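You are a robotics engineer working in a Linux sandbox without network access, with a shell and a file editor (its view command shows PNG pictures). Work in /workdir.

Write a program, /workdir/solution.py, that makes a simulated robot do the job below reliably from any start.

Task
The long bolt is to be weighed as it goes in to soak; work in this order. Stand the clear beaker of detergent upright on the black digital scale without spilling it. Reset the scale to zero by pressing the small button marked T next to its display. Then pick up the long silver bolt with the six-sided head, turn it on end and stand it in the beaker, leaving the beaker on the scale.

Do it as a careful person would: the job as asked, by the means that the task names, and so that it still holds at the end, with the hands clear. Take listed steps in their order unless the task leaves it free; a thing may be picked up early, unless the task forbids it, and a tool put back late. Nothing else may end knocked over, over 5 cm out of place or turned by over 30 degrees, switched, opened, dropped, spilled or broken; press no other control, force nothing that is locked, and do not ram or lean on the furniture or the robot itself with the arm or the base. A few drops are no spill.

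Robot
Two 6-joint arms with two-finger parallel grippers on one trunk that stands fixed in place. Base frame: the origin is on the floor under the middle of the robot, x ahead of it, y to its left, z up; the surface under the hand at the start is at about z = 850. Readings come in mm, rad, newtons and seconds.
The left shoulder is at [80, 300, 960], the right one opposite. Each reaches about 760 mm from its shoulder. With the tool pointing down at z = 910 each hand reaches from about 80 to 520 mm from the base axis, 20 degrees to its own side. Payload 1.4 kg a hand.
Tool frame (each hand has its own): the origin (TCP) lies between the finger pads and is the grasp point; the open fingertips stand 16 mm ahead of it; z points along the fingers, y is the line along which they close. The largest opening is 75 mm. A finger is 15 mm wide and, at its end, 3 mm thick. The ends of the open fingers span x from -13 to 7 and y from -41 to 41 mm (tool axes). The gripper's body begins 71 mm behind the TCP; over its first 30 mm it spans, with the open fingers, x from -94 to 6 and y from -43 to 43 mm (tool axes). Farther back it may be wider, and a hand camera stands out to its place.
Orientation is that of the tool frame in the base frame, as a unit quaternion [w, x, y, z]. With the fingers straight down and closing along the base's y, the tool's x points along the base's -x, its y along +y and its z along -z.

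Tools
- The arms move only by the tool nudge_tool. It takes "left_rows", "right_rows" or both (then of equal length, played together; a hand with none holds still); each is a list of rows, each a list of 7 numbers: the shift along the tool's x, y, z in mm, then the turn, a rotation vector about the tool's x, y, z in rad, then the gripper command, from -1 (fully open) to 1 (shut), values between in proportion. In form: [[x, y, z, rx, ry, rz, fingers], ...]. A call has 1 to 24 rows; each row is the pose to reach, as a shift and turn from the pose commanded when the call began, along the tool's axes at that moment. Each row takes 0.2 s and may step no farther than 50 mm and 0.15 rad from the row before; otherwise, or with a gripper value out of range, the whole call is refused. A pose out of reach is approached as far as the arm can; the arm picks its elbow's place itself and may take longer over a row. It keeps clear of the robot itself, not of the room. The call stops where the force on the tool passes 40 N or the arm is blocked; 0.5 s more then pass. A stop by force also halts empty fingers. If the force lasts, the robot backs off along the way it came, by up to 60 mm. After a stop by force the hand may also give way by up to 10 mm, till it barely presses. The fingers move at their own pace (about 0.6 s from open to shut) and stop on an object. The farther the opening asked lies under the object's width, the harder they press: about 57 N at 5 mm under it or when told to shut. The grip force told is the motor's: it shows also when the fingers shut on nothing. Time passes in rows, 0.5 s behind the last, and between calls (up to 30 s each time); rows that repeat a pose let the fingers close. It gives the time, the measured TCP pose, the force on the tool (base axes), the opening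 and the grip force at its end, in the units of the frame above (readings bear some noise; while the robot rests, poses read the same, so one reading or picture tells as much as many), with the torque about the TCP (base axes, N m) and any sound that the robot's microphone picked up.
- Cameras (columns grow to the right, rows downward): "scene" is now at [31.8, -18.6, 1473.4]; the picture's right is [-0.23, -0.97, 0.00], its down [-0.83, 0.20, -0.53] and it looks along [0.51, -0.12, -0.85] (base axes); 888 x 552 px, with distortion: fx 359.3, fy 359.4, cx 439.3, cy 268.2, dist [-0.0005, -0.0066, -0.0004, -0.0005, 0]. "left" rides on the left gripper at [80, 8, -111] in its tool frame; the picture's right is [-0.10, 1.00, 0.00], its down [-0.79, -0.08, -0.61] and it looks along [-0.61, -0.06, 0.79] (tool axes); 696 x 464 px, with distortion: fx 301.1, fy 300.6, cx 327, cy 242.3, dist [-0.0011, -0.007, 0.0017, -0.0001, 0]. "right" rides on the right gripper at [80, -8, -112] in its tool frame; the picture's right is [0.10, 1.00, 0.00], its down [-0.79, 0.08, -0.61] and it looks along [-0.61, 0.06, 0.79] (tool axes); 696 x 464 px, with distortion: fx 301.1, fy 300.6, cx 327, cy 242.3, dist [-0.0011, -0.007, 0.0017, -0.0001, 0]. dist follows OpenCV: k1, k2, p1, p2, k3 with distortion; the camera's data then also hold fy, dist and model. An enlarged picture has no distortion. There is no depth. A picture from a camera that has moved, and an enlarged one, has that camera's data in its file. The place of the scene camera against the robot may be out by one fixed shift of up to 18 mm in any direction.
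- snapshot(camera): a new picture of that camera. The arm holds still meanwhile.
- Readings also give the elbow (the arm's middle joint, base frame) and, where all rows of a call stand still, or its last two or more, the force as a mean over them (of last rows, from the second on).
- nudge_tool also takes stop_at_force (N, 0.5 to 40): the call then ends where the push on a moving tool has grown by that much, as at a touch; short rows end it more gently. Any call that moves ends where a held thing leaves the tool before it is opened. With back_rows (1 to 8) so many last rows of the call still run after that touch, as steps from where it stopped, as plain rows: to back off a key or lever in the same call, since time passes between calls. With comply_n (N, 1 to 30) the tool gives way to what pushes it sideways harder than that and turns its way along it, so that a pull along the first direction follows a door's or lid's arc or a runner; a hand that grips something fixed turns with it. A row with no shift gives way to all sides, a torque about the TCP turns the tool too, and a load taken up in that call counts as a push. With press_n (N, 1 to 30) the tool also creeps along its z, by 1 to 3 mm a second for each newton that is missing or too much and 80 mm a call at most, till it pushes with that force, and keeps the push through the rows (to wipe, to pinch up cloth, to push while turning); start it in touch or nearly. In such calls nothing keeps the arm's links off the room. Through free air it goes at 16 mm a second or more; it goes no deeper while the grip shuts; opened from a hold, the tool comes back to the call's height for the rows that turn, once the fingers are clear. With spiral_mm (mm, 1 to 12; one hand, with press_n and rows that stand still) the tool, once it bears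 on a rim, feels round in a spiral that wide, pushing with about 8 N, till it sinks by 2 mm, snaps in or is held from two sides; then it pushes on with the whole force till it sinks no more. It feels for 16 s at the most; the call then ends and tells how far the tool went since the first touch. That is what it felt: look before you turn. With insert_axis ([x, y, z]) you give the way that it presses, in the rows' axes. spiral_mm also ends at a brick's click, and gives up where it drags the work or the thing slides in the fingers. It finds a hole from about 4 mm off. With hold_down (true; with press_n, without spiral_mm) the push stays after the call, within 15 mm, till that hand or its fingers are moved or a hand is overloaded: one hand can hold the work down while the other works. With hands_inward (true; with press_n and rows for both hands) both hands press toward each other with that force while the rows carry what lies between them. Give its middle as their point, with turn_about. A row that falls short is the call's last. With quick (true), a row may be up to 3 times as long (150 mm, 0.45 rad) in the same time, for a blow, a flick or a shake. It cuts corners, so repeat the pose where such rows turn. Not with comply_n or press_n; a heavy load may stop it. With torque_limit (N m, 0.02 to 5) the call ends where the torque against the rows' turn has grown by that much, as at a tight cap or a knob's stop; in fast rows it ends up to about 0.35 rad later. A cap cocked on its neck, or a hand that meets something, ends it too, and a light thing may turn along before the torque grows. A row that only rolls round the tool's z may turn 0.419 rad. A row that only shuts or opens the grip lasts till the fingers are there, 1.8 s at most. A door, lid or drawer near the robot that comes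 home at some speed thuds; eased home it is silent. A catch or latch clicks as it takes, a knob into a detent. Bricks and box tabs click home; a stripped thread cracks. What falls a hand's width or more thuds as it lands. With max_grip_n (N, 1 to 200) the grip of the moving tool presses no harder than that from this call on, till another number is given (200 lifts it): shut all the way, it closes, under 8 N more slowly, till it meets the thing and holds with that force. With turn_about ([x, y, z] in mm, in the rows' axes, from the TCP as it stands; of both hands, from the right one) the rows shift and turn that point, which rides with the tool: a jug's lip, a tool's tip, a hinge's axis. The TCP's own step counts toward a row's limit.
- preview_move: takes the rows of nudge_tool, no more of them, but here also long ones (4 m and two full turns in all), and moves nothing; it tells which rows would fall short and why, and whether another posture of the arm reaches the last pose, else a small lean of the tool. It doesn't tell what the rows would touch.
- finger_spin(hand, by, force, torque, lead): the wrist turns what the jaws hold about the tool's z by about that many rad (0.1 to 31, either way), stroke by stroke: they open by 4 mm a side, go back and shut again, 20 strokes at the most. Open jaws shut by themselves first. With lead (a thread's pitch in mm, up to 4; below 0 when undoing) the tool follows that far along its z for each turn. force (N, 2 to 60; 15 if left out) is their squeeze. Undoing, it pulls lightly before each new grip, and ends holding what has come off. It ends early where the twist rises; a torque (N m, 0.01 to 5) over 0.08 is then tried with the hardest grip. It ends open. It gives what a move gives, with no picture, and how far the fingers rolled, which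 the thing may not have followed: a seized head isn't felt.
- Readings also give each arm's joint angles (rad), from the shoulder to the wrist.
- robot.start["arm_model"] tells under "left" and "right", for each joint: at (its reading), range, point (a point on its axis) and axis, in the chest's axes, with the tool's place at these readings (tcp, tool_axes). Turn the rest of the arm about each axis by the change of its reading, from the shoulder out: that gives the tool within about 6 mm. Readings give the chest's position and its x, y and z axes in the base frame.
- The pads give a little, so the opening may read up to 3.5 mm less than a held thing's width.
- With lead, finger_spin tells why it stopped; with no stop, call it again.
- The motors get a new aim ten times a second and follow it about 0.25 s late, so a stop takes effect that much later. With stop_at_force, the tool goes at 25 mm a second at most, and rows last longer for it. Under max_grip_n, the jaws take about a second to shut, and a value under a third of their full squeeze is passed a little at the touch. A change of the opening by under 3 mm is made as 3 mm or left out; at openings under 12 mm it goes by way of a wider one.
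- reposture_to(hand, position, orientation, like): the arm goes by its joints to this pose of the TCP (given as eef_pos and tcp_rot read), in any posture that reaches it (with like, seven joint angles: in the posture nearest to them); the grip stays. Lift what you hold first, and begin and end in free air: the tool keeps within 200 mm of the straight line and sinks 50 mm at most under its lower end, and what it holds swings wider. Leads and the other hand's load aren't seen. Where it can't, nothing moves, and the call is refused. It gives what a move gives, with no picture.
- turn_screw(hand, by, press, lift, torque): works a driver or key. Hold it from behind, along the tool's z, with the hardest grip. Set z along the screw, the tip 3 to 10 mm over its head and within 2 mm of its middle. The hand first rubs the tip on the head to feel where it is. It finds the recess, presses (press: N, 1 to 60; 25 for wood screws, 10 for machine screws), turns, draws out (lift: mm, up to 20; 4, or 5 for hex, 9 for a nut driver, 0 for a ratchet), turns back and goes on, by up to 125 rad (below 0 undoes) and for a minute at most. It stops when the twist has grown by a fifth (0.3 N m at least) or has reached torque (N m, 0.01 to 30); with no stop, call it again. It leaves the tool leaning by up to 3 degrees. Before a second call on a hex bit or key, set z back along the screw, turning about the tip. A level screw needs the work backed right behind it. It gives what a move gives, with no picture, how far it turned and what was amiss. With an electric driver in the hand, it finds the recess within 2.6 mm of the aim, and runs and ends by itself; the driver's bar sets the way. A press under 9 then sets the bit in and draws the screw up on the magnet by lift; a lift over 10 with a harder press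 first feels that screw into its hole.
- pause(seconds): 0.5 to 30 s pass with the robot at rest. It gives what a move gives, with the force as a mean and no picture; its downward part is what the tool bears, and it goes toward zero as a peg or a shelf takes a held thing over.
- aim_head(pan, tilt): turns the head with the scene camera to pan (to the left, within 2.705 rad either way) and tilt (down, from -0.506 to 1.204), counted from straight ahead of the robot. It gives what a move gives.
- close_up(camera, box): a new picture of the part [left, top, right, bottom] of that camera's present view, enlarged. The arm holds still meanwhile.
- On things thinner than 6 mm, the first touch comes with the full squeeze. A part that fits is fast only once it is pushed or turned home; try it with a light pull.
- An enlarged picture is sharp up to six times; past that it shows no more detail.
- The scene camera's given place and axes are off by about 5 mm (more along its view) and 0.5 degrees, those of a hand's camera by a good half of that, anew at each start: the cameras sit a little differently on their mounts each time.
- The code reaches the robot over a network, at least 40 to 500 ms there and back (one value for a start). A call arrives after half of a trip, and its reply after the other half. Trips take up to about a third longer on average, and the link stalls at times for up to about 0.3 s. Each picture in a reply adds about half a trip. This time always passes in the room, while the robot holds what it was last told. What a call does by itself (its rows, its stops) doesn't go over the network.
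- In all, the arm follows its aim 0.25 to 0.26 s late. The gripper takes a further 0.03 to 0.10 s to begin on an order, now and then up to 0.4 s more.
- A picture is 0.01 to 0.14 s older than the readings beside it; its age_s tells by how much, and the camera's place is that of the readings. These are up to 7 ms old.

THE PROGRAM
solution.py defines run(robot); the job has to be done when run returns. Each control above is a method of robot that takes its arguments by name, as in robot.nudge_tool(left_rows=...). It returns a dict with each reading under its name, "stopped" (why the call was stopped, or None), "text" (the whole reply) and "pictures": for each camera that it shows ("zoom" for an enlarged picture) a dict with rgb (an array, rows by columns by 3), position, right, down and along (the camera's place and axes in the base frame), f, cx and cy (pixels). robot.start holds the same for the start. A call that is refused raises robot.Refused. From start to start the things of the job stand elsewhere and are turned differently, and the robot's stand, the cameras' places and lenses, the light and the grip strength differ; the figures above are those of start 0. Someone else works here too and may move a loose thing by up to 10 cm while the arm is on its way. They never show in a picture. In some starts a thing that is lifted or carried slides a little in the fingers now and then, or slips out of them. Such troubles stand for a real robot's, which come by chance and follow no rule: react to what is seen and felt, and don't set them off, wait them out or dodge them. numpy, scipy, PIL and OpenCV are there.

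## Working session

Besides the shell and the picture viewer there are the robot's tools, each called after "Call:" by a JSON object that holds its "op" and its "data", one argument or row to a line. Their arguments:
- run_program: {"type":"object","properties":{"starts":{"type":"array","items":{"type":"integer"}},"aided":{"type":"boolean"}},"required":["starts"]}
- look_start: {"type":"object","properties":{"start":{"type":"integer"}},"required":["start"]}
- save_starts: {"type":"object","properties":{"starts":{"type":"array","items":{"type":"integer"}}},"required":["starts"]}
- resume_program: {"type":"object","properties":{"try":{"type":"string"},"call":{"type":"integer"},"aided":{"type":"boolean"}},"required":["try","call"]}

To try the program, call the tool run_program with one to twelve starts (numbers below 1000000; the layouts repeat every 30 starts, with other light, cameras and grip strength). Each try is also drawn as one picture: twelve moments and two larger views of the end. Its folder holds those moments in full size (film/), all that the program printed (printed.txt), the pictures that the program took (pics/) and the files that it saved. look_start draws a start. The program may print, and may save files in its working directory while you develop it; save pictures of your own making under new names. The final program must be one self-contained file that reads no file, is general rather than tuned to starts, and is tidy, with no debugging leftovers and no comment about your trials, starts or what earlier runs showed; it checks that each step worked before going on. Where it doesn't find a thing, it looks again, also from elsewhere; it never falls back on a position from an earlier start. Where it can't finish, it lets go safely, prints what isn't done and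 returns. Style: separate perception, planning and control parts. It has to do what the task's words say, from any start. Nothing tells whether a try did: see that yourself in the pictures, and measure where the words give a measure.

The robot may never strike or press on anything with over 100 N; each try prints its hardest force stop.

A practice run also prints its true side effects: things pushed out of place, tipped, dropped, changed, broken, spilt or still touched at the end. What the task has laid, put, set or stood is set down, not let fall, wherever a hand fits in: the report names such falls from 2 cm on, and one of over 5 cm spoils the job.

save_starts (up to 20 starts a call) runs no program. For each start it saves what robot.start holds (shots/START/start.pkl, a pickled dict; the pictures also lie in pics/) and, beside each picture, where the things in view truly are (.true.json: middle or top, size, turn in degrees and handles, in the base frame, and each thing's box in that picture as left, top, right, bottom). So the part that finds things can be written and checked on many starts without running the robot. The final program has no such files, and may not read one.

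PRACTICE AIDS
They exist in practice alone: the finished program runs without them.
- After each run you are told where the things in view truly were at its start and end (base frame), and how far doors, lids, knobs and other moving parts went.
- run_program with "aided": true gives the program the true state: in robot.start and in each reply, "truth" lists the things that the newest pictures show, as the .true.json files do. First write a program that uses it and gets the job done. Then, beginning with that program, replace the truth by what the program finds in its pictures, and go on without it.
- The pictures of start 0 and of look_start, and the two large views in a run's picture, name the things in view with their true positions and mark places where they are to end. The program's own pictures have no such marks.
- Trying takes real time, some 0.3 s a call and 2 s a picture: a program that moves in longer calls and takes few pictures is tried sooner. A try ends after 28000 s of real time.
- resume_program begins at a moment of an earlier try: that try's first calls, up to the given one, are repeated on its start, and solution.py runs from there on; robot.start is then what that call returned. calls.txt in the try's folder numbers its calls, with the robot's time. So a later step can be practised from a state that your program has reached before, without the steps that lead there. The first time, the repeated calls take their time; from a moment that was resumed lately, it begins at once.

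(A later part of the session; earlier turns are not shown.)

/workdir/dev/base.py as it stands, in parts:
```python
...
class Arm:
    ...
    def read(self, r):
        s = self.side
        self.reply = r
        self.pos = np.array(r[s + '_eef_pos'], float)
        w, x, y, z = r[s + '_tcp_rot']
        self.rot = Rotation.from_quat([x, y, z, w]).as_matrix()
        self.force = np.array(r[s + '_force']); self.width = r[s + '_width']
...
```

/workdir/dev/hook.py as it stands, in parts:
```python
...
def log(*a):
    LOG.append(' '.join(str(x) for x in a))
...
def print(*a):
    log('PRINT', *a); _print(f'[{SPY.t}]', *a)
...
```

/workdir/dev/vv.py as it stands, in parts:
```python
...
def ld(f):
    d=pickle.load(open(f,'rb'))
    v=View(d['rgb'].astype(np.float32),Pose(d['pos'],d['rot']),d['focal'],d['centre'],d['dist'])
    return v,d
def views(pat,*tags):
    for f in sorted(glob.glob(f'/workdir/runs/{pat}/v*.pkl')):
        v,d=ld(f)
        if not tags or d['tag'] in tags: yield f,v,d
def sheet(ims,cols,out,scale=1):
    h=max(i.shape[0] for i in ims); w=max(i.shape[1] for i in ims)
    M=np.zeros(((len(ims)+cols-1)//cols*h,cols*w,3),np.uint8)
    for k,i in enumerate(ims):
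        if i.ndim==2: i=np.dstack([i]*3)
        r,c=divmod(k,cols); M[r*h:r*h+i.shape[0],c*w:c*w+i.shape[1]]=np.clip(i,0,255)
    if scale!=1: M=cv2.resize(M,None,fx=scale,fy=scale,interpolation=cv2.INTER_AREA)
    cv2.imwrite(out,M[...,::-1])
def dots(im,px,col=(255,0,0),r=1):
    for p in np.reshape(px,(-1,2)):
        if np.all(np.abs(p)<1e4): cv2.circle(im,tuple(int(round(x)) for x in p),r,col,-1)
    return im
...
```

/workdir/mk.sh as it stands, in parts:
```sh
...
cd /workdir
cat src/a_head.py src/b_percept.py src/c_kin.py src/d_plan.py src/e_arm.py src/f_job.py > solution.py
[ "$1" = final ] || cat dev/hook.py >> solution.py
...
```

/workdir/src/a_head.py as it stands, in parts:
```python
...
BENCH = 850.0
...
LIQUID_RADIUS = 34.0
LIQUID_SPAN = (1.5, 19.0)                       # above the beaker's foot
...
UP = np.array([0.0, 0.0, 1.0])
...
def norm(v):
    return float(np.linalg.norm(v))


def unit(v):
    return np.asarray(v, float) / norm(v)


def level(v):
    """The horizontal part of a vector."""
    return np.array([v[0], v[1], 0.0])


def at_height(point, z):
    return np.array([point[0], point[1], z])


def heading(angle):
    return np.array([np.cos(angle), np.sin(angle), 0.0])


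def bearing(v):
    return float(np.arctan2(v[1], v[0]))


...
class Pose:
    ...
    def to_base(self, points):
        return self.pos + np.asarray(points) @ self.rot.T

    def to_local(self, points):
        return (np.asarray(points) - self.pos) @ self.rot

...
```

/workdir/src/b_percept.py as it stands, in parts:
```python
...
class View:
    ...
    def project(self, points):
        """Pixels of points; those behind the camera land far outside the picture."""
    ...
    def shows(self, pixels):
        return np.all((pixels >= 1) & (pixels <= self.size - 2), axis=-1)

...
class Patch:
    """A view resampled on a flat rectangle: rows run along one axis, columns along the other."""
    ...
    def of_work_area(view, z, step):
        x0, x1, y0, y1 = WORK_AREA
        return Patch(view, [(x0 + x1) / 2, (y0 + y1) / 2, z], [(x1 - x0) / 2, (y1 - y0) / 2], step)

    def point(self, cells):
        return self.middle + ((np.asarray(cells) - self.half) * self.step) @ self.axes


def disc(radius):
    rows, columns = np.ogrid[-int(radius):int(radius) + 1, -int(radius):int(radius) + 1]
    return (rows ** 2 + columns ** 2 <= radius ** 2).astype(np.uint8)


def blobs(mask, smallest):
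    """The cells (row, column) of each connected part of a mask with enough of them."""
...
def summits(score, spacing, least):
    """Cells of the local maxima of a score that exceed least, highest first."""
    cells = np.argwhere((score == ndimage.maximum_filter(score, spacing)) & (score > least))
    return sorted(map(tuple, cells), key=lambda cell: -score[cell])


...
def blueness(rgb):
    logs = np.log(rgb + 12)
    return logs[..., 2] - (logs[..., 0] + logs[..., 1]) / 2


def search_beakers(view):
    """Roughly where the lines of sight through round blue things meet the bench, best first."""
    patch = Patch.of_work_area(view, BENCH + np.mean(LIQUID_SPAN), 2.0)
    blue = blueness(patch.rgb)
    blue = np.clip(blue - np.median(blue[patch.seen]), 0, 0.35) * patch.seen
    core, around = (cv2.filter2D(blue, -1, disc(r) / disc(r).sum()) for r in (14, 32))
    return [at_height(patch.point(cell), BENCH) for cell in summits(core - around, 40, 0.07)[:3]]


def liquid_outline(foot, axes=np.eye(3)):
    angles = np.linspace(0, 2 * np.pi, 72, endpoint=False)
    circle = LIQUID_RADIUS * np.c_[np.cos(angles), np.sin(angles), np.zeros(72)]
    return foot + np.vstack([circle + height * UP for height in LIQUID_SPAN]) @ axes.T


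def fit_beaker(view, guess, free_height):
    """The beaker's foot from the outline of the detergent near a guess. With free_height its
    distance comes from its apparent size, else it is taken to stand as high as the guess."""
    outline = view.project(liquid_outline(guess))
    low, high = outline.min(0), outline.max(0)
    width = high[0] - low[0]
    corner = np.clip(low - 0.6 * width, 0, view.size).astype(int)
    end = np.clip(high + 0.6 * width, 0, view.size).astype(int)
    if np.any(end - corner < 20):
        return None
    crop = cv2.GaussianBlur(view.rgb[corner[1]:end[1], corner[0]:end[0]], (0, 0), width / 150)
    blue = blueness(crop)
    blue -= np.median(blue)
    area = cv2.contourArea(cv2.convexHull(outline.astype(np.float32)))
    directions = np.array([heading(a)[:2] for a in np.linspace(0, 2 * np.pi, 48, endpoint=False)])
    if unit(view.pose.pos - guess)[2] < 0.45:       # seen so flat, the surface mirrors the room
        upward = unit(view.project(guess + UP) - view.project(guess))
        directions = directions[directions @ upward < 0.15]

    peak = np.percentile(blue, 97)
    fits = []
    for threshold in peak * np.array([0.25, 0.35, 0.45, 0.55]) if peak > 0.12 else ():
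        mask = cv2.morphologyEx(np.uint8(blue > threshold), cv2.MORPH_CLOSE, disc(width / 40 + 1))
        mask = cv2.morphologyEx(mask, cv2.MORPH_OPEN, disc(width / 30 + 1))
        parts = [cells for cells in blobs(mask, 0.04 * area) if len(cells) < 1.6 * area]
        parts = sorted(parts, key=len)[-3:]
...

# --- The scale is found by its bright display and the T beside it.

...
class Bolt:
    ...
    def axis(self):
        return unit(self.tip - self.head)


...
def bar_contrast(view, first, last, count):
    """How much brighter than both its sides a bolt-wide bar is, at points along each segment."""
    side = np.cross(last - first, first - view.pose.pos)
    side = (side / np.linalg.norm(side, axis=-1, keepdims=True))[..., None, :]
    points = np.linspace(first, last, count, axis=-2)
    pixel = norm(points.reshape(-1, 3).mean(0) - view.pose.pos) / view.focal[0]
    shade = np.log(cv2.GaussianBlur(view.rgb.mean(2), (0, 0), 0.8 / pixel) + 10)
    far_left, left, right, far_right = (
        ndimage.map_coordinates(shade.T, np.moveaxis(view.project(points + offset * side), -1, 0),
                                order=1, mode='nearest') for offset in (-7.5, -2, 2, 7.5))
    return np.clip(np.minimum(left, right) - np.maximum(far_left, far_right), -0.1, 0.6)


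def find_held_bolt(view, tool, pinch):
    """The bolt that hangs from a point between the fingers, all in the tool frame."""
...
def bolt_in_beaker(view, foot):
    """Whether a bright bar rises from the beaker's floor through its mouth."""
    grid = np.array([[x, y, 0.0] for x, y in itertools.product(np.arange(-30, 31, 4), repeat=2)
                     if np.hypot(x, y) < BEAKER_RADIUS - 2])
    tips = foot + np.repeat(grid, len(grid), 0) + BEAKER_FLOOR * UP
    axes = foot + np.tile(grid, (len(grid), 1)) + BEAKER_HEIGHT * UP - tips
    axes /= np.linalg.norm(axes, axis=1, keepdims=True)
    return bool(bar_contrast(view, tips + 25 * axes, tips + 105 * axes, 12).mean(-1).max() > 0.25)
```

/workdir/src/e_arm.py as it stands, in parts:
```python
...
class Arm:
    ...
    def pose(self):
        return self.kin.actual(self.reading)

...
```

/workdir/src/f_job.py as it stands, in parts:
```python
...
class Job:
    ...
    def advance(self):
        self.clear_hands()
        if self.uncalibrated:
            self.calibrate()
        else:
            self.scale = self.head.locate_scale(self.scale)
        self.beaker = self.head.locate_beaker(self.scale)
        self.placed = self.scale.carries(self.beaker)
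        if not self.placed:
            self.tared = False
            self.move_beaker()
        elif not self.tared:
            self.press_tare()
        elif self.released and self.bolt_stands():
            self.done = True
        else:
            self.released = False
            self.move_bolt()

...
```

View /workdir/view/m.png

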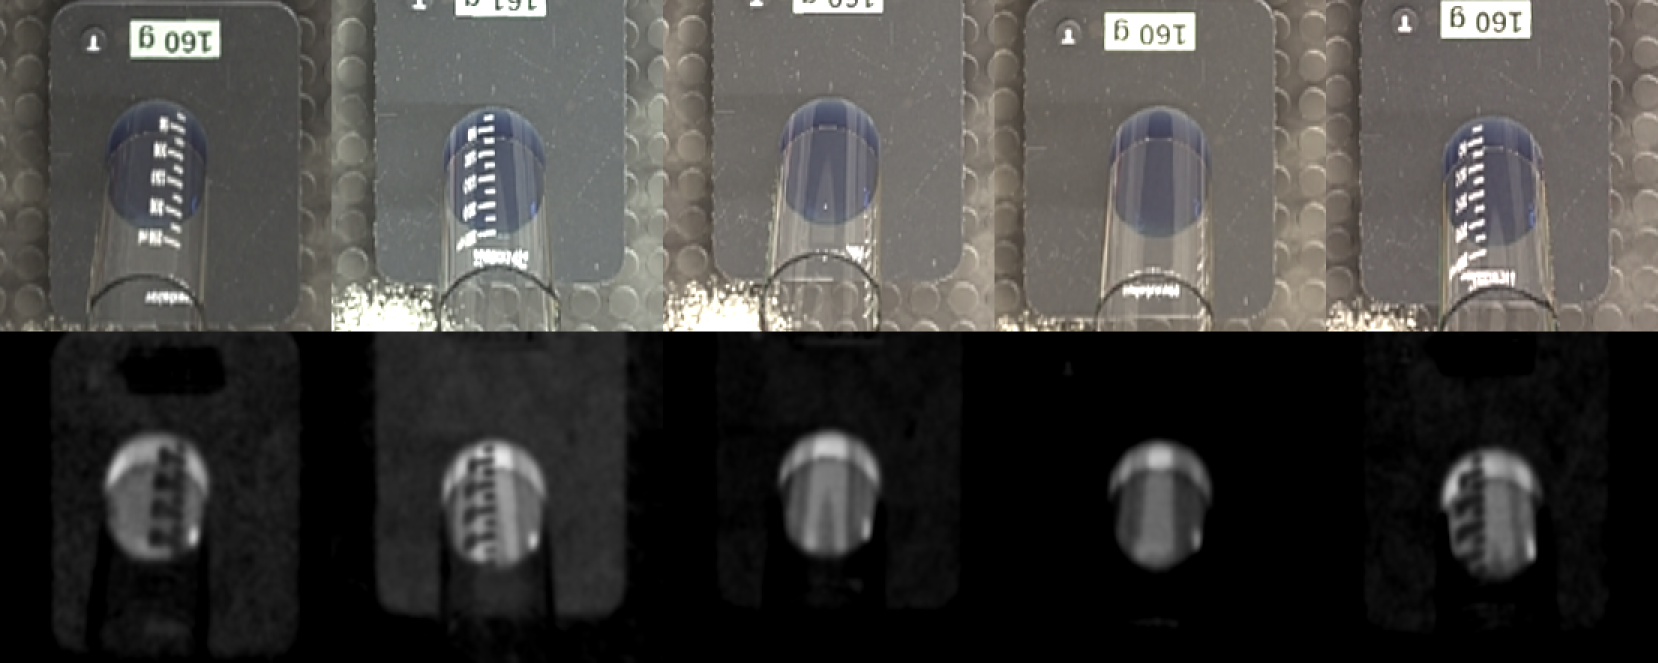

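```bash
cd /workdir && python - <<'E'
import re
p='src/b_percept.py'; s=open(p).read()
a=s.index('def search_beakers'); b=s.index('# --- The scale is found')
new='''def search_beakers(view):
    """Roughly where the lines of sight through round blue things meet the bench, best first."""
    patch = Patch.of_work_area(view, BENCH + np.mean(LIQUID_SPAN), 2.0)
    blue = cv2.morphologyEx(cv2.GaussianBlur(blueness(patch.rgb), (0, 0), 0.8), cv2.MORPH_CLOSE,
                            disc(5))
    blue = np.clip(blue - np.median(blue[patch.seen]), 0, 0.35) * patch.seen
    core, around = (cv2.filter2D(blue, -1, disc(r) / disc(r).sum()) for r in (14, 32))
    return [at_height(patch.point(cell), BENCH) for cell in summits(core - around, 40, 0.04)[:4]]


def liquid_outline(view, foot):
    """Pixels of the rims of the blue body. Seen flat, its surface mirrors the room, so that only
    its near wall is blue."""
    sight = unit(view.pose.pos - foot)
    arc = np.pi if sight[2] > 0.45 else np.arccos(min(LIQUID_RADIUS / norm(view.pose.pos - foot), 1))
    angles = bearing(sight) + np.linspace(-arc, arc, 72)
    rim = LIQUID_RADIUS * np.c_[np.cos(angles), np.sin(angles), np.zeros(72)]
    return view.project(foot + np.vstack([rim + height * UP for height in LIQUID_SPAN]))


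def fit_beaker(view, guess, free_height):
    """The beaker's foot from the outline of the detergent near a guess. With free_height its
    distance comes from its apparent size, else it is taken to stand as high as the guess."""
    outline = liquid_outline(view, guess)
    low, high = outline.min(0), outline.max(0)
    width = high[0] - low[0]
    corner = np.clip(low - 0.6 * width, 0, view.size).astype(int)
    end = np.clip(high + 0.6 * width, 0, view.size).astype(int)
    if np.any(end - corner < 20):
        return None
    crop = cv2.GaussianBlur(view.rgb[corner[1]:end[1], corner[0]:end[0]], (0, 0), width / 150)
    blue = blueness(crop)
    blue -= np.median(blue)
    area = cv2.contourArea(cv2.convexHull(np.float32(np.clip(outline, 0, view.size))))
    directions = np.array([heading(a)[:2] for a in np.linspace(0, 2 * np.pi, 48, endpoint=False)])
    freedom = np.array([1, 1, free_height])

    peak = np.percentile(blue, 97)
    fits = []
    for share in (0.25, 0.35, 0.45, 0.55) if peak > 0.08 else ():
        mask = cv2.morphologyEx(np.uint8(blue > share * peak), cv2.MORPH_CLOSE, disc(width / 40 + 1))
        mask = cv2.morphologyEx(mask, cv2.MORPH_OPEN, disc(width / 30 + 1))
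        parts = [cells for cells in blobs(mask, 0.04 * area) if len(cells) < 1.6 * area]
        parts = sorted(parts, key=len)[-3:]
        for cells in (*parts, *map(np.vstack, itertools.combinations(parts, 2))):
            hull = cv2.convexHull(np.int32(cells[:, ::-1] + corner))[:, 0]
            extent = hull @ directions.T
            uncut = view.shows(hull[extent.argmax(0)])
            if len(cells) < 0.15 * area or uncut.sum() < 16:
                continue

            def misfit(shift):
                reach = (liquid_outline(view, guess + shift * freedom) @ directions.T).max(0)
                return (reach - extent.max(0) - 0.5)[uncut] * 2 * LIQUID_RADIUS / width

            fit = least_squares(misfit, least_squares(misfit, np.zeros(3)).x, loss='soft_l1',
                                f_scale=0.5)
            error = np.percentile(np.abs(fit.fun), 80)
            if error < 3.0 and norm(fit.x * freedom) < 40:
                fits.append((error + 2 * share, tuple(guess + fit.x * freedom)))
    return np.array(min(fits)[1]) if fits else None


'''
open('/tmp/old_b.py','w').write(s)
s=s[:a]+new+s[b:]
open(p,'w').write(s)
E
cd dev && cat t_cup.py | head -40; cat > t2.py <<'E'
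from vv import *
pat=sys.argv[1]
for f,v,d in views(pat,'sight_beaker'):
    t=d['truth'].get('cup of bath detergent')
    foot=np.array([*t['centre'][:2],t['centre'][2]-47.5])
    s=d['kind']; w=d['arms'][s][2]
    t0=time.time();r=fit_beaker(v,foot+[3,-3,3],True)
    print(f[14:],'w',w,'tilt',t['tilt'],'p%.0f'%np.degrees(np.arccos(-d['tool'][2,2])),'el%.2f'%unit(v.pose.pos-foot)[2],None if r is None else r-foot, None if r is None else Pose(d['tcp'],d['tool']).to_local(r),'%.1fs'%(time.time()-t0))
E
python t2.py '00[89]*'
```

```text
from vv import *
ims=[]
for run in sorted(glob.glob('/workdir/runs/006*')):
    pat=os.path.basename(run); me={}
    for f,v,d in views(pat,'tips'):
        me[d['kind']]=find_mount_error(v,Pose(d['tcp'],d['tool']))
    for f,v,d in views(pat,'scup','cupA','cupB'):
        C=at_height(d['truth']['cup of bath detergent']['centre'],850.)
        if d['kind']!='scene': v.pose=Pose(v.pose.pos+d['tool']@me[d['kind']],v.pose.rot)
        out=[]
        for fh in (0,1):
            b=fit_beaker(v,C,fh); out.append(None if b is None else (b-C)@(turn([0,0,bearing(d['tool'][:,2])]) if d['kind']!='scene' else np.eye(3)))
        print(pat,d['tag'],*out)
        im=v.rgb.astype(np.uint8).copy()
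        if b is not None:
            px=v.project(liquid_outline(b)); c=px.mean(0); w=np.ptp(px[:,0])*0.8
            M=np.array([[150/w,0,150-c[0]*150/w],[0,150/w,150-c[1]*150/w]])
            im=cv2.warpAffine(im,M,(300,300)); dots(im,px@M[:,:2].T+M[:,2],r=0)
        else: im=cv2.resize(im,(300,300))
        ims.append(im*1.3)
sheet(ims,6,'/workdir/view/m.png')
008_start3/v029.pkl w 74.9 tilt 0 p41 el0.60 [ 2.2 -1.2  1.2] [ 14.3  -2.2 169.2] 0.1s
008_start3/v032.pkl w 74.9 tilt 0 p62 el0.24 [ 8.5 -3.9 -1.3] [28.8  1.4 89.3] 0.1s
008_start3/v038.pkl w 68.2 tilt 1 p61 el0.37 [10.2 -1.7 -1.6] [58.2 -0.3 40.6] 0.1s
008_start3/v041.pkl w 68.2 tilt 0 p62 el0.35 [ 8.6 -0.7 -1.2] [59.5  0.1 38.2] 0.1s
008_start3/v043.pkl w 68.2 tilt 0 p62 el0.35 [ 9.3 -2.  -1.9] [59.4  0.2 40.1] 0.1s
008_start3/v045.pkl w 68.2 tilt 1 p62 el0.36 [ 9.5 -0.4 -1.1] [59.5  0.  39.8] 0.1s
009_start1/v029.pkl w 75.0 tilt 0 p41 el0.60 [-7.4  3.7 -1. ] [ 20.1  -0.6 170.1] 0.1s
009_start1/v032.pkl w 75.0 tilt 0 p66 el0.20 [-2.1  2.7 -3. ] [34.4  0.8 85.7] 0.1s
009_start1/v037.pkl w 69.8 tilt 1 p65 el0.28 None None 0.1s
009_start1/v040.pkl w 69.4 tilt 1 p66 el0.27 [-0.7 -0.3 -2.9] [57.9 -1.2 36. ] 0.2s
009_start1/v042.pkl w 69.4 tilt 1 p67 el0.27 [ 1.9 -2.8 -4.1] [58.8 -1.6 39.1] 0.2s
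009_start1/v044.pkl w 69.4 tilt 0 p66 el0.29 [ 2.3 -3.2 -2.8] [58.2 -1.  40.5] 0.2s
009_start1/v046.pkl w 69.4 tilt 0 p66 el0.30 [ 2.6 -5.8 -1.9] [58.2 -2.  42.3] 0.1s
009_start13/v030.pkl w 75.1 tilt 0 p40 el0.59 [ 0.7 -4.5  2.9] [  7.8   2.3 170.2] 0.1s
009_start13/v034.pkl w 75.1 tilt 0 p76 el0.18 [ 5.4 -6.8  4.3] [62.5 -6.2 76.3] 0.1s
009_start13/v040.pkl w 75.1 tilt 0 p76 el0.18 [ 4.1 -5.3  5.3] [60.4  2.8 77.3] 0.1s
009_start13/v042.pkl w 75.1 tilt 0 p76 el0.19 [ 3.  -4.9  5.4] [63.3  1.5 76.9] 0.1s
009_start13/v049.pkl w 69.9 tilt 1 p76 el0.30 [ 1.9 -6.8  5.7] [82.4 -0.6 18.9] 0.1s
009_start13/v055.pkl w 69.6 tilt 0 p76 el0.34 [  2.4 -10.    3.9] [89.5 -0.7 16.5] 0.1s
009_start13/v059.pkl w 69.6 tilt 0 p76 el0.33 [ 15.6   5.9 -10.2] [97.3  6.4 40.5] 0.2s
009_start13/v061.pkl w 69.6 tilt 1 p76 el0.33 [  0.8 -13.6   1.5] [91.  -1.7 16.8] 0.2s
009_start13/v066.pkl w 69.6 tilt 1 p76 el0.32 [ -0.2 -12.1   2.2] [88.6 -0.9 17.4] 0.3s
009_start13/v088.pkl w 75.1 tilt 0 p40 el0.60 [-2.7 -7.7  1.7] [ 17.   -1.2 170.9] 0.1s
009_start13/v090.pkl w 75.1 tilt 0 p76 el0.17 [ 3.7 -7.2  0.2] [63.3 -4.5 83.4] 0.1s
009_start13/v092.pkl w 75.1 tilt 0 p76 el0.17 None None 0.1s
009_start13/v094.pkl w 75.1 tilt 0 p76 el0.17 [ 3.7 -9.4  0.5] [63.8 -1.  82.3] 0.1s
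009_start13/v099.pkl w 70.3 tilt 1 p75 el0.28 [-0.3 -8.9  1.3] [81.8 -0.2 23.6] 0.1s
009_start13/v102.pkl w 70.3 tilt 1 p76 el0.25 [ 5.9 -8.1 -4. ] [85.  -0.3 30.3] 0.1s
009_start13/v104.pkl w 70.3 tilt 1 p76 el0.27 [ 5.3 -8.9 -2.6] [84.   0.2 30.4] 0.1s
009_start13/v106.pkl w 70.3 tilt 1 p76 el0.28 [  2.1 -11.5   0.8] [83.4  0.2 26.8] 0.1s
009_start21/v029.pkl w 75.0 tilt 0 p41 el0.59 [-0.4  2.   0.5] [ 19.6  -2.3 169.9] 0.1s
009_start21/v032.pkl w 75.0 tilt 0 p72 el0.13 [ 0.4  1.3 -1. ] [49.5 -0.2 78.1] 0.2s
009_start21/v037.pkl w 69.4 tilt 2 p71 el0.21 [ 6.5 -0.2 -2.3] [66.3 -0.  32.9] 0.1s
009_start21/v040.pkl w 69.4 tilt 1 p72 el0.19 None None 0.1s
009_start21/v042.pkl w 69.4 tilt 1 p72 el0.21 None None 0.2s
009_start21/v044.pkl w 69.4 tilt 1 p72 el0.21 [ 3.7 -4.4  0.7] [65.7 -1.4 31.9] 0.1s
009_start5/v028.pkl w 75.0 tilt 0 p40 el0.60 [6.3 4.4 1.7] [ 14.8  -2.6 167.5] 0.1s
009_start5/v031.pkl w 75.0 tilt 0 p70 el0.14 [10.2  5.3  0.4] [40.   1.6 80.9] 0.2s
009_start5/v036.pkl w 69.7 tilt 0 p69 el0.21 [11.2  3.   0.3] [59.9 -3.2 27.6] 0.1s
009_start5/v039.pkl w 69.7 tilt 0 p70 el0.20 None None 0.1s
009_start5/v041.pkl w 69.7 tilt 1 p71 el0.20 None None 0.1s
009_start5/v043.pkl w 69.7 tilt 0 p70 el0.21 None None 0.1s
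009_start5/v045.pkl w 69.7 tilt 0 p70 el0.21 [10.3  0.5  3.5] [59.5 -1.7 27.3] 0.1s
```

```bash
cd /workdir/dev && cat > t1.py <<'E'
from vv import *
ims=[]
for n in ('009_start1/v037','009_start13/v059','009_start13/v092','009_start21/v040','009_start21/v044','009_start5/v039','009_start5/v043','008_start3/v041'):
    v,d=ld(f'/workdir/runs/{n}.pkl')
    t=d['truth'].get('cup of bath detergent')
    foot=np.array([*t['centre'][:2],t['centre'][2]-47.5])
    b=blueness(v.rgb)
    im=v.rgb.astype(np.uint8).copy(); dots(im,liquid_outline(v,foot),r=1)
    ims.append(np.vstack([im[:260],np.dstack([b*300+60]*3)[:260]]))
sheet(ims,4,'/workdir/view/m.png',0.65)
E
python t1.py
```

```text
(no output)
```

View /workdir/view/m.png

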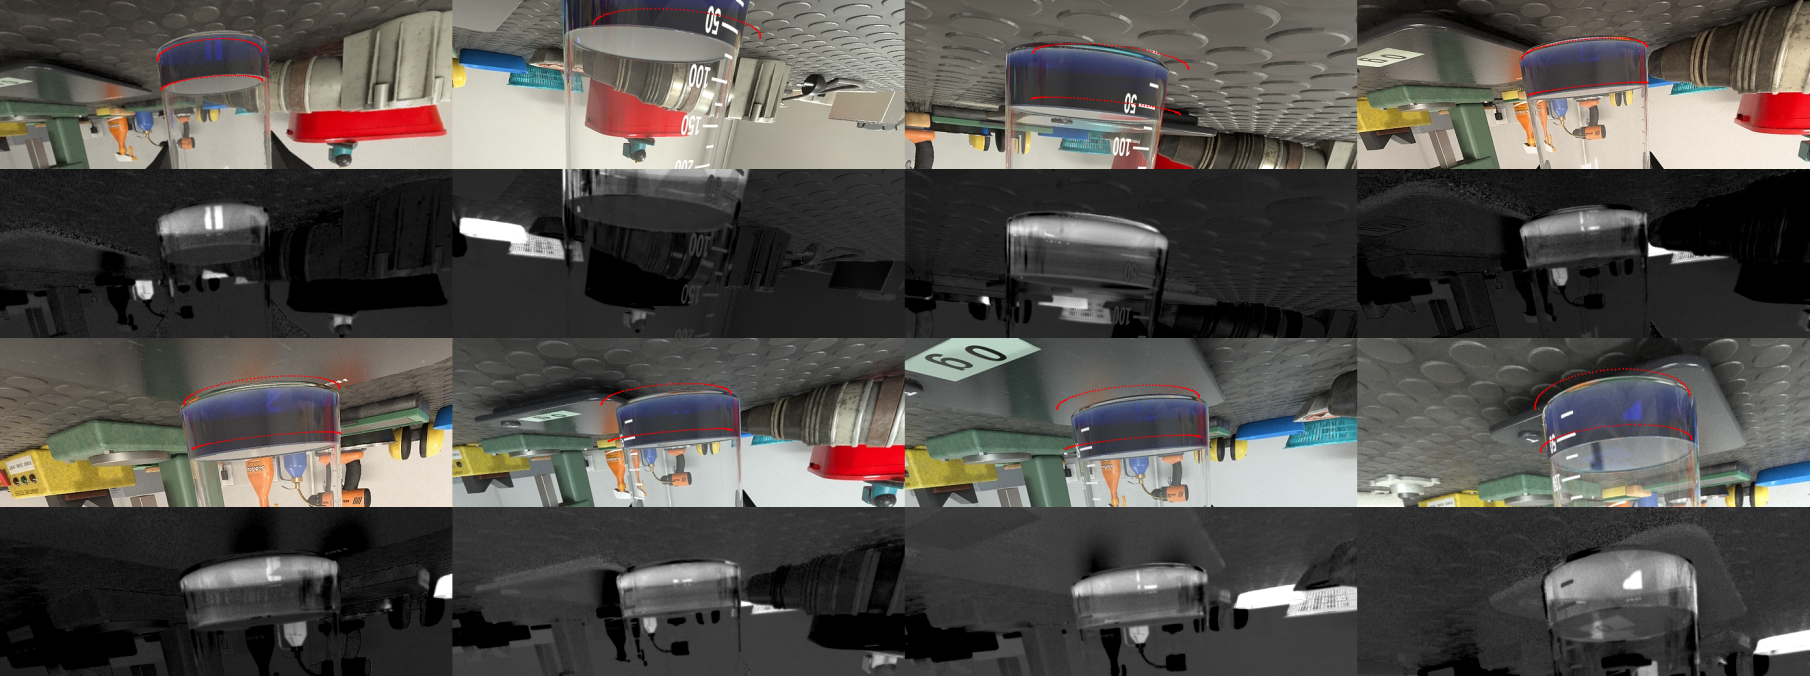

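```bash
cd /workdir && python - <<'E'
p='src/b_percept.py'; s=open(p).read()
a=s.index('def liquid_outline'); b=s.index('# --- The scale is found')
new='''def liquid_outline(view, foot):
    """Points round the blue body as a view shows it, from the foot. Seen flat, its surface
    mirrors the room, so that only its near wall is blue."""
    sight = view.pose.pos - foot
    near = np.arccos(LIQUID_RADIUS / max(norm(level(sight)), 1.1 * LIQUID_RADIUS))
    upper = np.linspace(near, -near if unit(sight)[2] < 0.45 else 2 * np.pi - near, 20)
    angles = bearing(sight) + np.r_[np.linspace(-near, near, 28), [near] * 8, upper, [-near] * 8]
    wall = np.linspace(*LIQUID_SPAN, 10)
    heights = np.r_[[wall[0]] * 28, wall[1:-1], [wall[-1]] * 20, wall[-2:0:-1]]
    return np.c_[LIQUID_RADIUS * np.cos(angles), LIQUID_RADIUS * np.sin(angles), heights]


def fit_beaker(view, guess, freedom):
    """The beaker's foot from the outline of the detergent. It is sought round a guess, up to as
    far as each of the vectors in freedom leads, either way."""
    outline = liquid_outline(view, guess)
    pixels = view.project(guess + outline)
    tangents = np.roll(pixels, -1, 0) - np.roll(pixels, 1, 0)
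    inward = tangents[:, ::-1] * [1, -1] / np.linalg.norm(tangents, axis=1, keepdims=True)
    inward *= np.sign(((pixels.mean(0) - pixels) * inward).sum())
    grain = view.focal[0] / norm(guess - view.pose.pos)      # pixels to the mm
    spans = np.linalg.norm(freedom, axis=1)
    axes, foot, score = np.array(freedom) / spans[:, None], guess, 0.0
    for step in (2.0, 0.7):
        blue = blueness(cv2.GaussianBlur(view.rgb, (0, 0), 0.5 * step * grain)).T
        steps = np.meshgrid(*(np.arange(-span, span + step / 2, step) for span in spans))
        feet = foot + np.stack(steps, -1).reshape(-1, len(axes)) @ axes
        pixels = view.project(feet[:, None] + outline)
        inside, outside = (
            ndimage.map_coordinates(blue, np.moveaxis(pixels + side * inward, -1, 0), order=1,
                                    mode='nearest') for side in np.array([1, -1]) * (step + 0.5) * grain)
        shown = view.shows(pixels)
        scores = (np.tanh((inside - outside) / 0.12) * shown).sum(1) / np.maximum(shown.sum(1), 32)
        foot, score, spans = feet[scores.argmax()], max(score, scores.max()), np.full(len(axes), 2.8)
    SC.append(score)
    return foot if score > 0.3 else None


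SC = []
'''
s=s[:a]+new+s[b:]
open(p,'w').write(s)
E
cd dev && cat > t2.py <<'E'
from vv import *
pat=sys.argv[1]
for f,v,d in views(pat,'sight_beaker','locate_beaker','scup'):
    t=d['truth'].get('cup of bath detergent')
    foot=np.array([*t['centre'][:2],t['centre'][2]-47.5])
    s=d['kind']
    t0=time.time()
    if s=='scene':
        foot[2]=t['foot_top_z'][0]
        r=fit_beaker(v,foot+[3,-3,0],24*np.eye(3)[:2])
        print(f[14:],'scene',foot,None if r is None else r-foot,'%.2f'%SC[-1],'%.1fs'%(time.time()-t0))
        continue
    w=d['arms'][s][2]
    r=fit_beaker(v,foot+[3,-3,3],np.diag([24,24,14]))
    print(f[14:],'w',w,'p%.0f'%np.degrees(np.arccos(-d['tool'][2,2])),'el%.2f'%unit(v.pose.pos-foot)[2],None if r is None else r-foot, None if r is None else Pose(d['tcp'],d['tool']).to_local(r),'%.2f'%SC[-1],'%.1fs'%(time.time()-t0))
E
python t2.py '00[689]*'
```

```text
006_start1/v017.pkl scene [527. 228. 850.] [-1.7  9.7  0. ] 0.77 0.0s
006_start13/v016.pkl scene [508. 208. 850.] [ 7.7 -3.6  0. ] 0.79 0.0s
006_start19/v015.pkl scene [462. 175. 850.] [-5. -5.  0.] 0.81 0.0s
006_start2/v018.pkl scene [531. 222. 850.] [21.7  6.4  0. ] 0.77 0.0s
006_start21/v018.pkl scene [589. 208. 850.] [28.4  9.1  0. ] 0.81 0.0s
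006_start7/v017.pkl scene [461. 230. 850.] [3. 7. 0.] 0.76 0.0s
008_start3/v027.pkl scene [448. 102. 850.] [ 2.4 -2.3  0. ] 0.70 0.0s
008_start3/v029.pkl w 74.9 p41 el0.60 [ 2.9 -1.6  1.1] [ 13.7  -2.3 169.8] 0.80 0.2s
008_start3/v032.pkl w 74.9 p62 el0.24 [ 1.1 -1.1  3. ] [28.6  0.6 80.4] 0.77 0.1s
008_start3/v038.pkl w 68.2 p61 el0.37 [2.9 1.7 3.7] [57.5 -0.6 31. ] 0.81 0.1s
008_start3/v041.pkl w 68.2 p62 el0.35 [2.9 1.7 3.7] [58.1 -0.3 30.4] 0.79 0.1s
008_start3/v043.pkl w 68.2 p62 el0.35 [2.3 0.3 3. ] [58.5 -0.8 31.4] 0.80 0.1s
008_start3/v045.pkl w 68.2 p62 el0.36 [2.4 2.3 4.3] [58.3 -0.5 30.6] 0.79 0.1s
008_start3/v063.pkl scene [680.  17. 868.] [ 3.  -2.3  0. ] 0.65 0.0s
008_start3/v095.pkl scene [680.  17. 868.] [ 3.  -2.3  0. ] 0.64 0.0s
008_start3/v142.pkl scene [680.  17. 868.] [ 2.4 -2.3  0. ] 0.84 0.0s
009_start1/v027.pkl scene [527. 228. 850.] [-5.  -0.3  0. ] 0.77 0.0s
009_start1/v029.pkl w 75.0 p41 el0.60 [-5.1  3.8 -2.2] [ 19.2  -0.2 172.5] 0.77 0.1s
009_start1/v032.pkl w 75.0 p66 el0.20 [-1.1  1.7  0.4] [30.9  0.  85.3] 0.78 0.1s
009_start1/v037.pkl w 69.8 p65 el0.28 [ 23.1  -7.7 -11.7] [53.2 -7.  62.7] 0.70 0.1s
009_start1/v040.pkl w 69.4 p66 el0.27 [-7.   2.3  1.7] [56.5 -0.3 28. ] 0.79 0.1s
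009_start1/v042.pkl w 69.4 p67 el0.27 [-8.9  1.6  3. ] [57.  -1.2 25.6] 0.69 0.1s
009_start1/v044.pkl w 69.4 p66 el0.29 [-7.8  1.   3.7] [56.6 -1.4 27.9] 0.71 0.1s
009_start1/v046.pkl w 69.4 p66 el0.30 [-4.9 -0.4  4.3] [56.3 -0.8 31.4] 0.67 0.1s
009_start1/v063.pkl scene [678. -36. 868.] [-3.7 -0.3  0. ] 0.65 0.0s
009_start1/v084.pkl scene [678. -36. 868.] [-3.7 -0.3  0. ] 0.65 0.0s
009_start1/v125.pkl scene [678. -36. 868.] [-4.3 -0.3  0. ] 0.83 0.0s
009_start13/v026.pkl scene [508. 208. 850.] [-0.3 -5.6  0. ] 0.77 0.0s
009_start13/v030.pkl w 75.1 p40 el0.59 [ 1.6 -2.4  1.7] [  6.9   3.1 172.5] 0.85 0.1s
009_start13/v034.pkl w 75.1 p76 el0.18 [ 6.2 -5.8  5.7] [60.8 -6.1 77.1] 0.91 0.1s
009_start13/v040.pkl w 75.1 p76 el0.18 [ 4.3 -5.   7. ] [58.7  2.8 77.3] 0.91 0.1s
009_start13/v042.pkl w 75.1 p76 el0.19 [ 2.3 -6.3  7. ] [62.1  1.1 75. ] 0.91 0.1s
009_start13/v049.pkl w 69.9 p76 el0.30 [ 1.6 -6.4  7.7] [80.5 -0.  18.5] 0.84 0.1s
009_start13/v055.pkl w 69.6 p76 el0.34 [26.3  3.   1.7] [85.1 -6.1 42.9] 0.60 0.1s
009_start13/v059.pkl w 69.6 p76 el0.33 [11.6  4.2 -2.9] [91.2  7.1 34.6] 0.56 0.1s
009_start13/v061.pkl w 69.6 p76 el0.33 [12.3  0.3 -2.9] [91.4  5.7 33.8] 0.57 0.1s
009_start13/v066.pkl w 69.6 p76 el0.32 [ -1.  -11.6   5. ] [86.  -0.1 16.2] 0.87 0.1s
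009_start13/v085.pkl scene [ 553. -112.  850.] [-2.3 -7.   0. ] 0.81 0.0s
009_start13/v088.pkl w 75.1 p40 el0.60 [-1.7 -7.   1.7] [ 16.1  -0.9 171.6] 0.81 0.1s
009_start13/v090.pkl w 75.1 p76 el0.17 [ 2.9 -6.3  3.7] [60.  -3.3 82.1] 0.77 0.1s
009_start13/v092.pkl w 75.1 p76 el0.17 [ 2.9 -8.3  3.7] [61.2 -2.  81.1] 0.77 0.1s
009_start13/v094.pkl w 75.1 p76 el0.17 [ 2.2 -9.   4.4] [60.4 -0.1 80.1] 0.78 0.1s
009_start13/v099.pkl w 70.3 p75 el0.28 [-0.9 -7.6  5. ] [78.2  1.2 22.5] 0.81 0.1s
009_start13/v102.pkl w 70.3 p76 el0.25 [-1.1 -9.   5. ] [77.8  1.2 21.5] 0.74 0.1s
009_start13/v104.pkl w 70.3 p76 el0.27 [-1.8 -9.7  5.7] [77.6  1.9 21.6] 0.72 0.1s
009_start13/v106.pkl w 70.3 p76 el0.28 [ 0.2 -9.7 -2.9] [87.3  2.6 26.5] 0.73 0.1s
009_start21/v027.pkl scene [589. 208. 850.] [ 2.3 -1.7  0. ] 0.77 0.0s
009_start21/v029.pkl w 75.0 p41 el0.59 [ 2.2  1.  -0.9] [ 18.4  -2.8 172.8] 0.82 0.1s
009_start21/v032.pkl w 75.0 p72 el0.13 [10.2 -3.  -1.7] [47.  -2.6 88.3] 0.80 0.1s
009_start21/v037.pkl w 69.4 p71 el0.21 [ 2.4 -1.   1.7] [63.8 -1.6 27.9] 0.76 0.1s
009_start21/v040.pkl w 69.4 p72 el0.19 [ 2.2 -4.3  1. ] [64.6 -3.5 28.2] 0.82 0.1s
009_start21/v042.pkl w 69.4 p72 el0.21 [-4.4  0.3  4.3] [65.2 -0.8 20.9] 0.72 0.1s
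009_start21/v044.pkl w 69.4 p72 el0.21 [ 0.3 -1.   3.7] [64.2  0.1 26.6] 0.77 0.1s
009_start21/v059.pkl scene [709. -24. 868.] [ 3.7 -1.   0. ] 0.65 0.0s
009_start21/v093.pkl scene [709. -24. 868.] [ 3.7 -1.   0. ] 0.65 0.0s
009_start21/v139.pkl scene [709. -24. 868.] [ 3.7 -1.   0. ] 0.65 0.0s
009_start21/v180.pkl scene [708. -24. 868.] [ 3. -1.  0.] 0.83 0.0s
009_start5/v026.pkl scene [505. 232. 850.] [9.  0.3 0. ] 0.82 0.0s
009_start5/v028.pkl w 75.0 p40 el0.60 [10.2  3.  -0.9] [ 13.3  -3.4 172. ] 0.85 0.1s
009_start5/v031.pkl w 75.0 p70 el0.14 [16.2  3.   2.4] [36.   0.3 86. ] 0.72 0.1s
009_start5/v036.pkl w 69.7 p69 el0.21 [12.2  3.   3. ] [57.  -3.1 27.6] 0.70 0.1s
009_start5/v039.pkl w 69.7 p70 el0.20 [-0.2  7.7  4.3] [60.7  1.5 14.5] 0.82 0.1s
009_start5/v041.pkl w 69.7 p71 el0.20 [10.2 -0.9  3.7] [57.6 -3.8 26.1] 0.82 0.1s
009_start5/v043.pkl w 69.7 p70 el0.21 [3.1 3.6 5. ] [59.3 -1.4 19.4] 0.77 0.1s
009_start5/v045.pkl w 69.7 p70 el0.21 [11.6 -3.6  5.7] [56.5 -5.  29.1] 0.79 0.1s
009_start5/v063.pkl scene [721.  26. 868.] [ 9.7 -1.1  0. ] 0.54 0.0s
009_start5/v105.pkl scene [721.  26. 868.] [ 9.7 -1.1  0. ] 0.54 0.0s
009_start5/v142.pkl scene [721.  26. 868.] [ 9.7 -1.1  0. ] 0.54 0.0s
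009_start5/v198.pkl scene [720.  26. 868.] [ 9.7 -1.1  0. ] 0.73 0.0s
```

```bash
cd /workdir/dev && cat > t1.py <<'E'
from vv import *
ims=[]
for f,v,d in views('00[89]*','bolt_stands','locate_beaker'):
    t=d['truth'].get('cup of bath detergent')
    if t['foot_top_z'][0]<860: continue
    foot=fit_beaker(v,np.array([*t['centre'][:2],868.]),24*np.eye(3)[:2])
    px=v.project(foot+55*UP); g=v.focal[0]/norm(foot-v.pose.pos); k=2.4/g
    M=np.array([[k,0,150-px[0]*k],[0,k,180-px[1]*k]])
    im=cv2.warpAffine(v.rgb,M,(300,360))*1.2
    cv2.putText(im,f[17:]+d['tag'][:1],(3,14),0,0.45,(255,255,0))
    ims.append(im)
sheet(ims,6,'/workdir/view/m.png',1)
E
python t1.py
```

```text
(no output)
```

View /workdir/view/m.png

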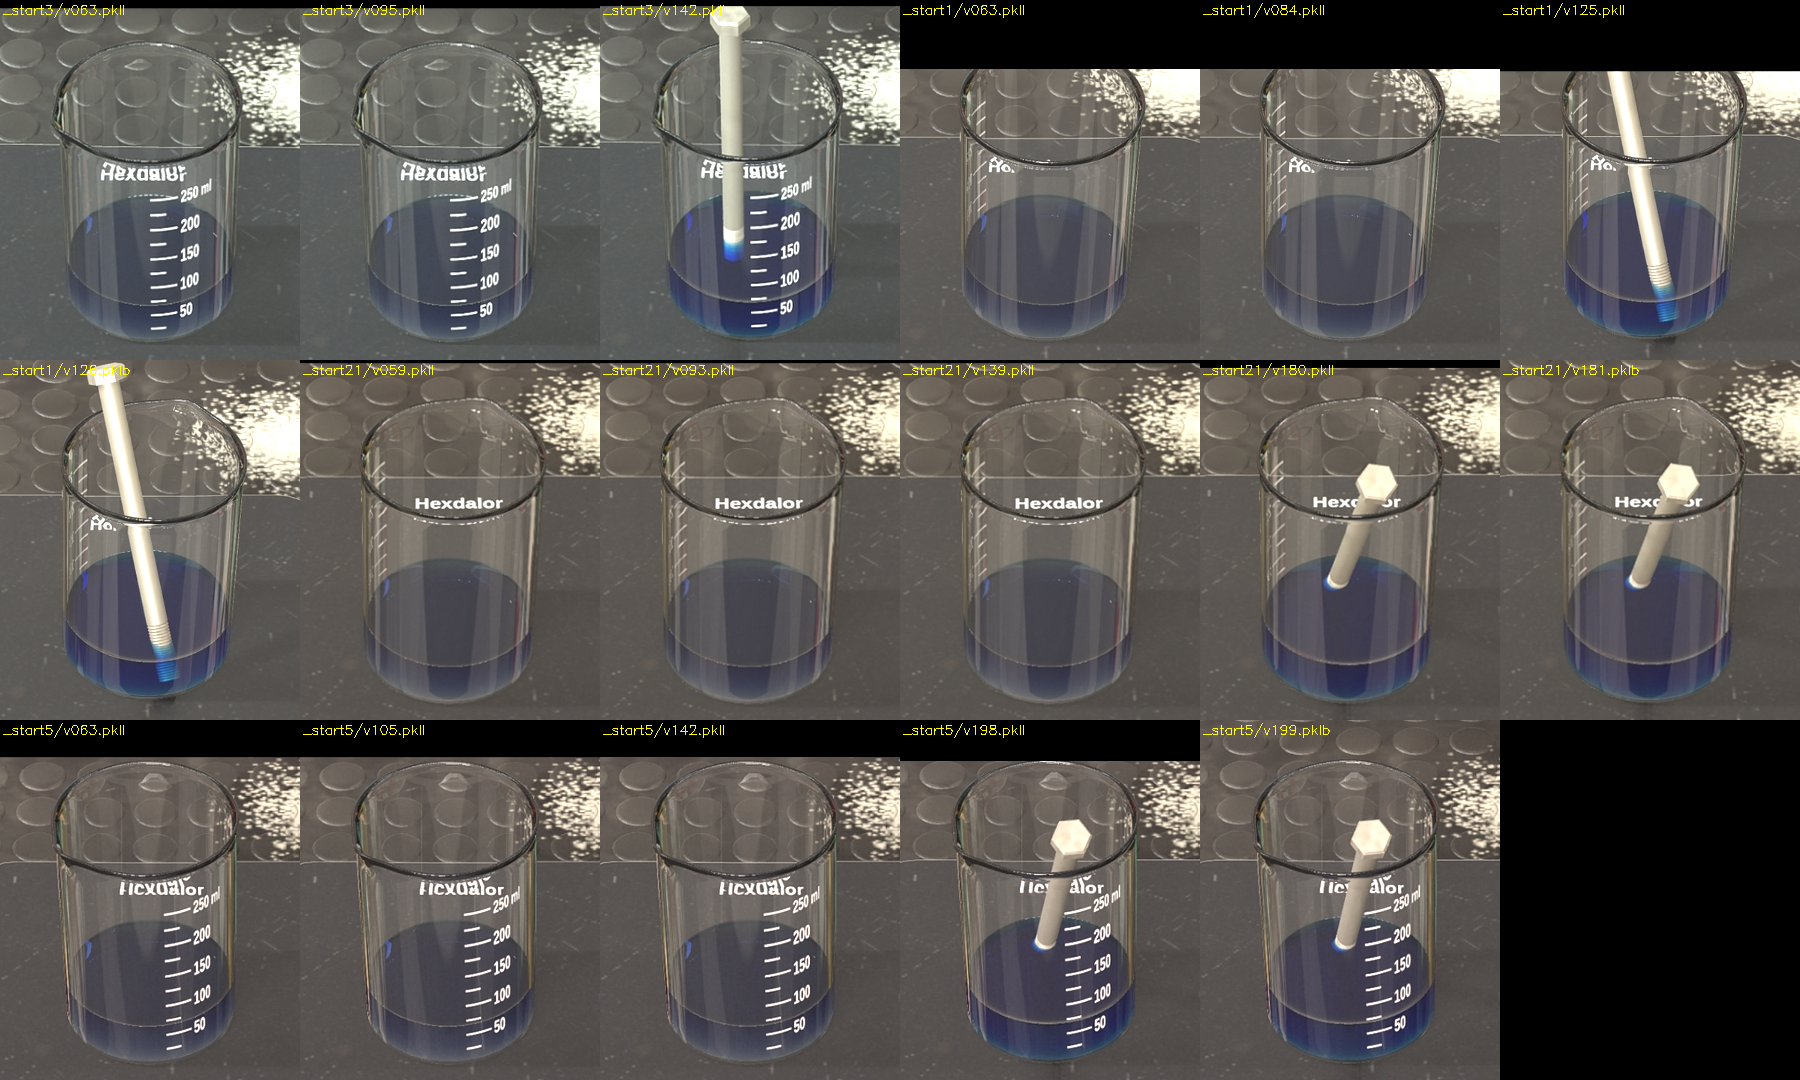

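```bash
cd /workdir && python - <<'E'
p='src/b_percept.py'; s=open(p).read()
s=s.replace('''    shade = np.log(cv2.GaussianBlur(view.rgb.mean(2), (0, 0), 0.8 / pixel) + 10)
''','''    grey = cv2.morphologyEx(view.rgb.mean(2), cv2.MORPH_OPEN, disc(2.2 / pixel))    # no lettering
    shade = np.log(cv2.GaussianBlur(grey, (0, 0), 0.8 / pixel) + 10)
''')
s=s.replace('''    return bool(bar_contrast(view, tips + 25 * axes, tips + 105 * axes, 12).mean(-1).max() > 0.25)''','''    SC.append(bar_contrast(view, tips + 25 * axes, tips + 105 * axes, 12).mean(-1).max())
    return bool(SC[-1] > 0.25)''')
open(p,'w').write(s)
E
cd dev && cat > t3.py <<'E'
from vv import *
for f,v,d in views(sys.argv[1],'bolt_stands','locate_beaker'):
    t=d['truth'].get('cup of bath detergent')
    if t['foot_top_z'][0]<860: continue
    foot=fit_beaker(v,np.array([*t['centre'][:2],868.]),24*np.eye(3)[:2])
    t0=time.time();bolt_in_beaker(v,foot)
    print(f[14:],d['truth']['long hex bolt']['tilt'],'%.2f %.1fs'%(SC[-1],time.time()-t0))
E
python t3.py '00[89]*'
cat > t4.py <<'E'
from vv import *
PINCH_POINT=np.array([0.5,0,12.]); ims=[]
for f,v,d in views(sys.argv[1],'insert_bolt','show'):
    s=min(d['arms'],key=lambda s:d['arms'][s][2]); pos,rot,w=d['arms'][s]; tool=Pose(pos,rot)
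    b=find_held_bolt(v,tool,PINCH_POINT); t=d['truth']['long hex bolt']
    print(f[14:],s,w,t['centre'],t['tilt'],t.get('foot_top_z'),b and (b.tip,'%.1f'%np.degrees(np.arctan2(b.axis[2],b.axis[0])),tool.to_base(b.middle)-t['centre'],'tilt %.0f'%np.degrees(np.arcsin(-(rot@b.axis)[2]))))
    im=v.rgb.astype(np.uint8).copy()
    if b: dots(im,v.project(tool.to_base(np.linspace(b.head,b.tip,8))),r=3)
    dots(im,v.project(tool.to_base([PINCH_POINT,[0,0,0]])),(0,255,0),r=3)
    ims.append(im)
sheet(ims,3,'/workdir/view/m.png',0.65)
E
python t4.py '00[89]*'
```

```text
008_start3/v063.pkl 0 0.05 0.4s
008_start3/v095.pkl 0 0.05 0.3s
008_start3/v142.pkl 89 0.53 0.3s
009_start1/v063.pkl 0 0.05 0.3s
009_start1/v084.pkl 0 0.05 0.3s
009_start1/v125.pkl 58 0.59 0.3s
009_start1/v126.pkl 58 0.59 0.3s
009_start21/v059.pkl 0 0.06 0.3s
009_start21/v093.pkl 0 0.06 0.3s
009_start21/v139.pkl 0 0.06 0.3s
009_start21/v180.pkl 120 0.36 0.3s
009_start21/v181.pkl 120 0.36 0.3s
009_start5/v063.pkl 0 0.06 0.3s
009_start5/v105.pkl 0 0.06 0.3s
009_start5/v142.pkl 0 0.06 0.3s
009_start5/v198.pkl 118 0.40 0.3s
009_start5/v199.pkl 118 0.40 0.3s
008_start3/v119.pkl right 12.8 [427.0, -108.0, 1051.0] 94 [988.0, 1114.0] (array([114.5,   0. ,  47.3]), '16.7', array([  4.9,  -0.1, -10.7]), 'tilt 84')
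008_start3/v120.pkl right 12.8 [427.0, -108.0, 1051.0] 94 [988.0, 1114.0] None
009_start1/v103.pkl right 7.1 [433.0, -137.0, 1045.0] 82 [983.0, 1108.0] (array([110.4,   0. ,  16.9]), '2.5', array([ 1.3, -1.4, -8.2]), 'tilt 83')
009_start21/v159.pkl right 7.1 [434.0, -131.0, 1049.0] 92 [987.0, 1112.0] (array([100.7,   0. ,  41.8]), '15.6', array([ 3.9, -0.5, -2.9]), 'tilt 88')
009_start5/v165.pkl right 7.2 [417.0, -108.0, 1052.0] 96 [990.0, 1115.0] (array([103.9,   0. ,  40.5]), '14.9', array([11.6,  2.4, -6. ]), 'tilt 83')
```

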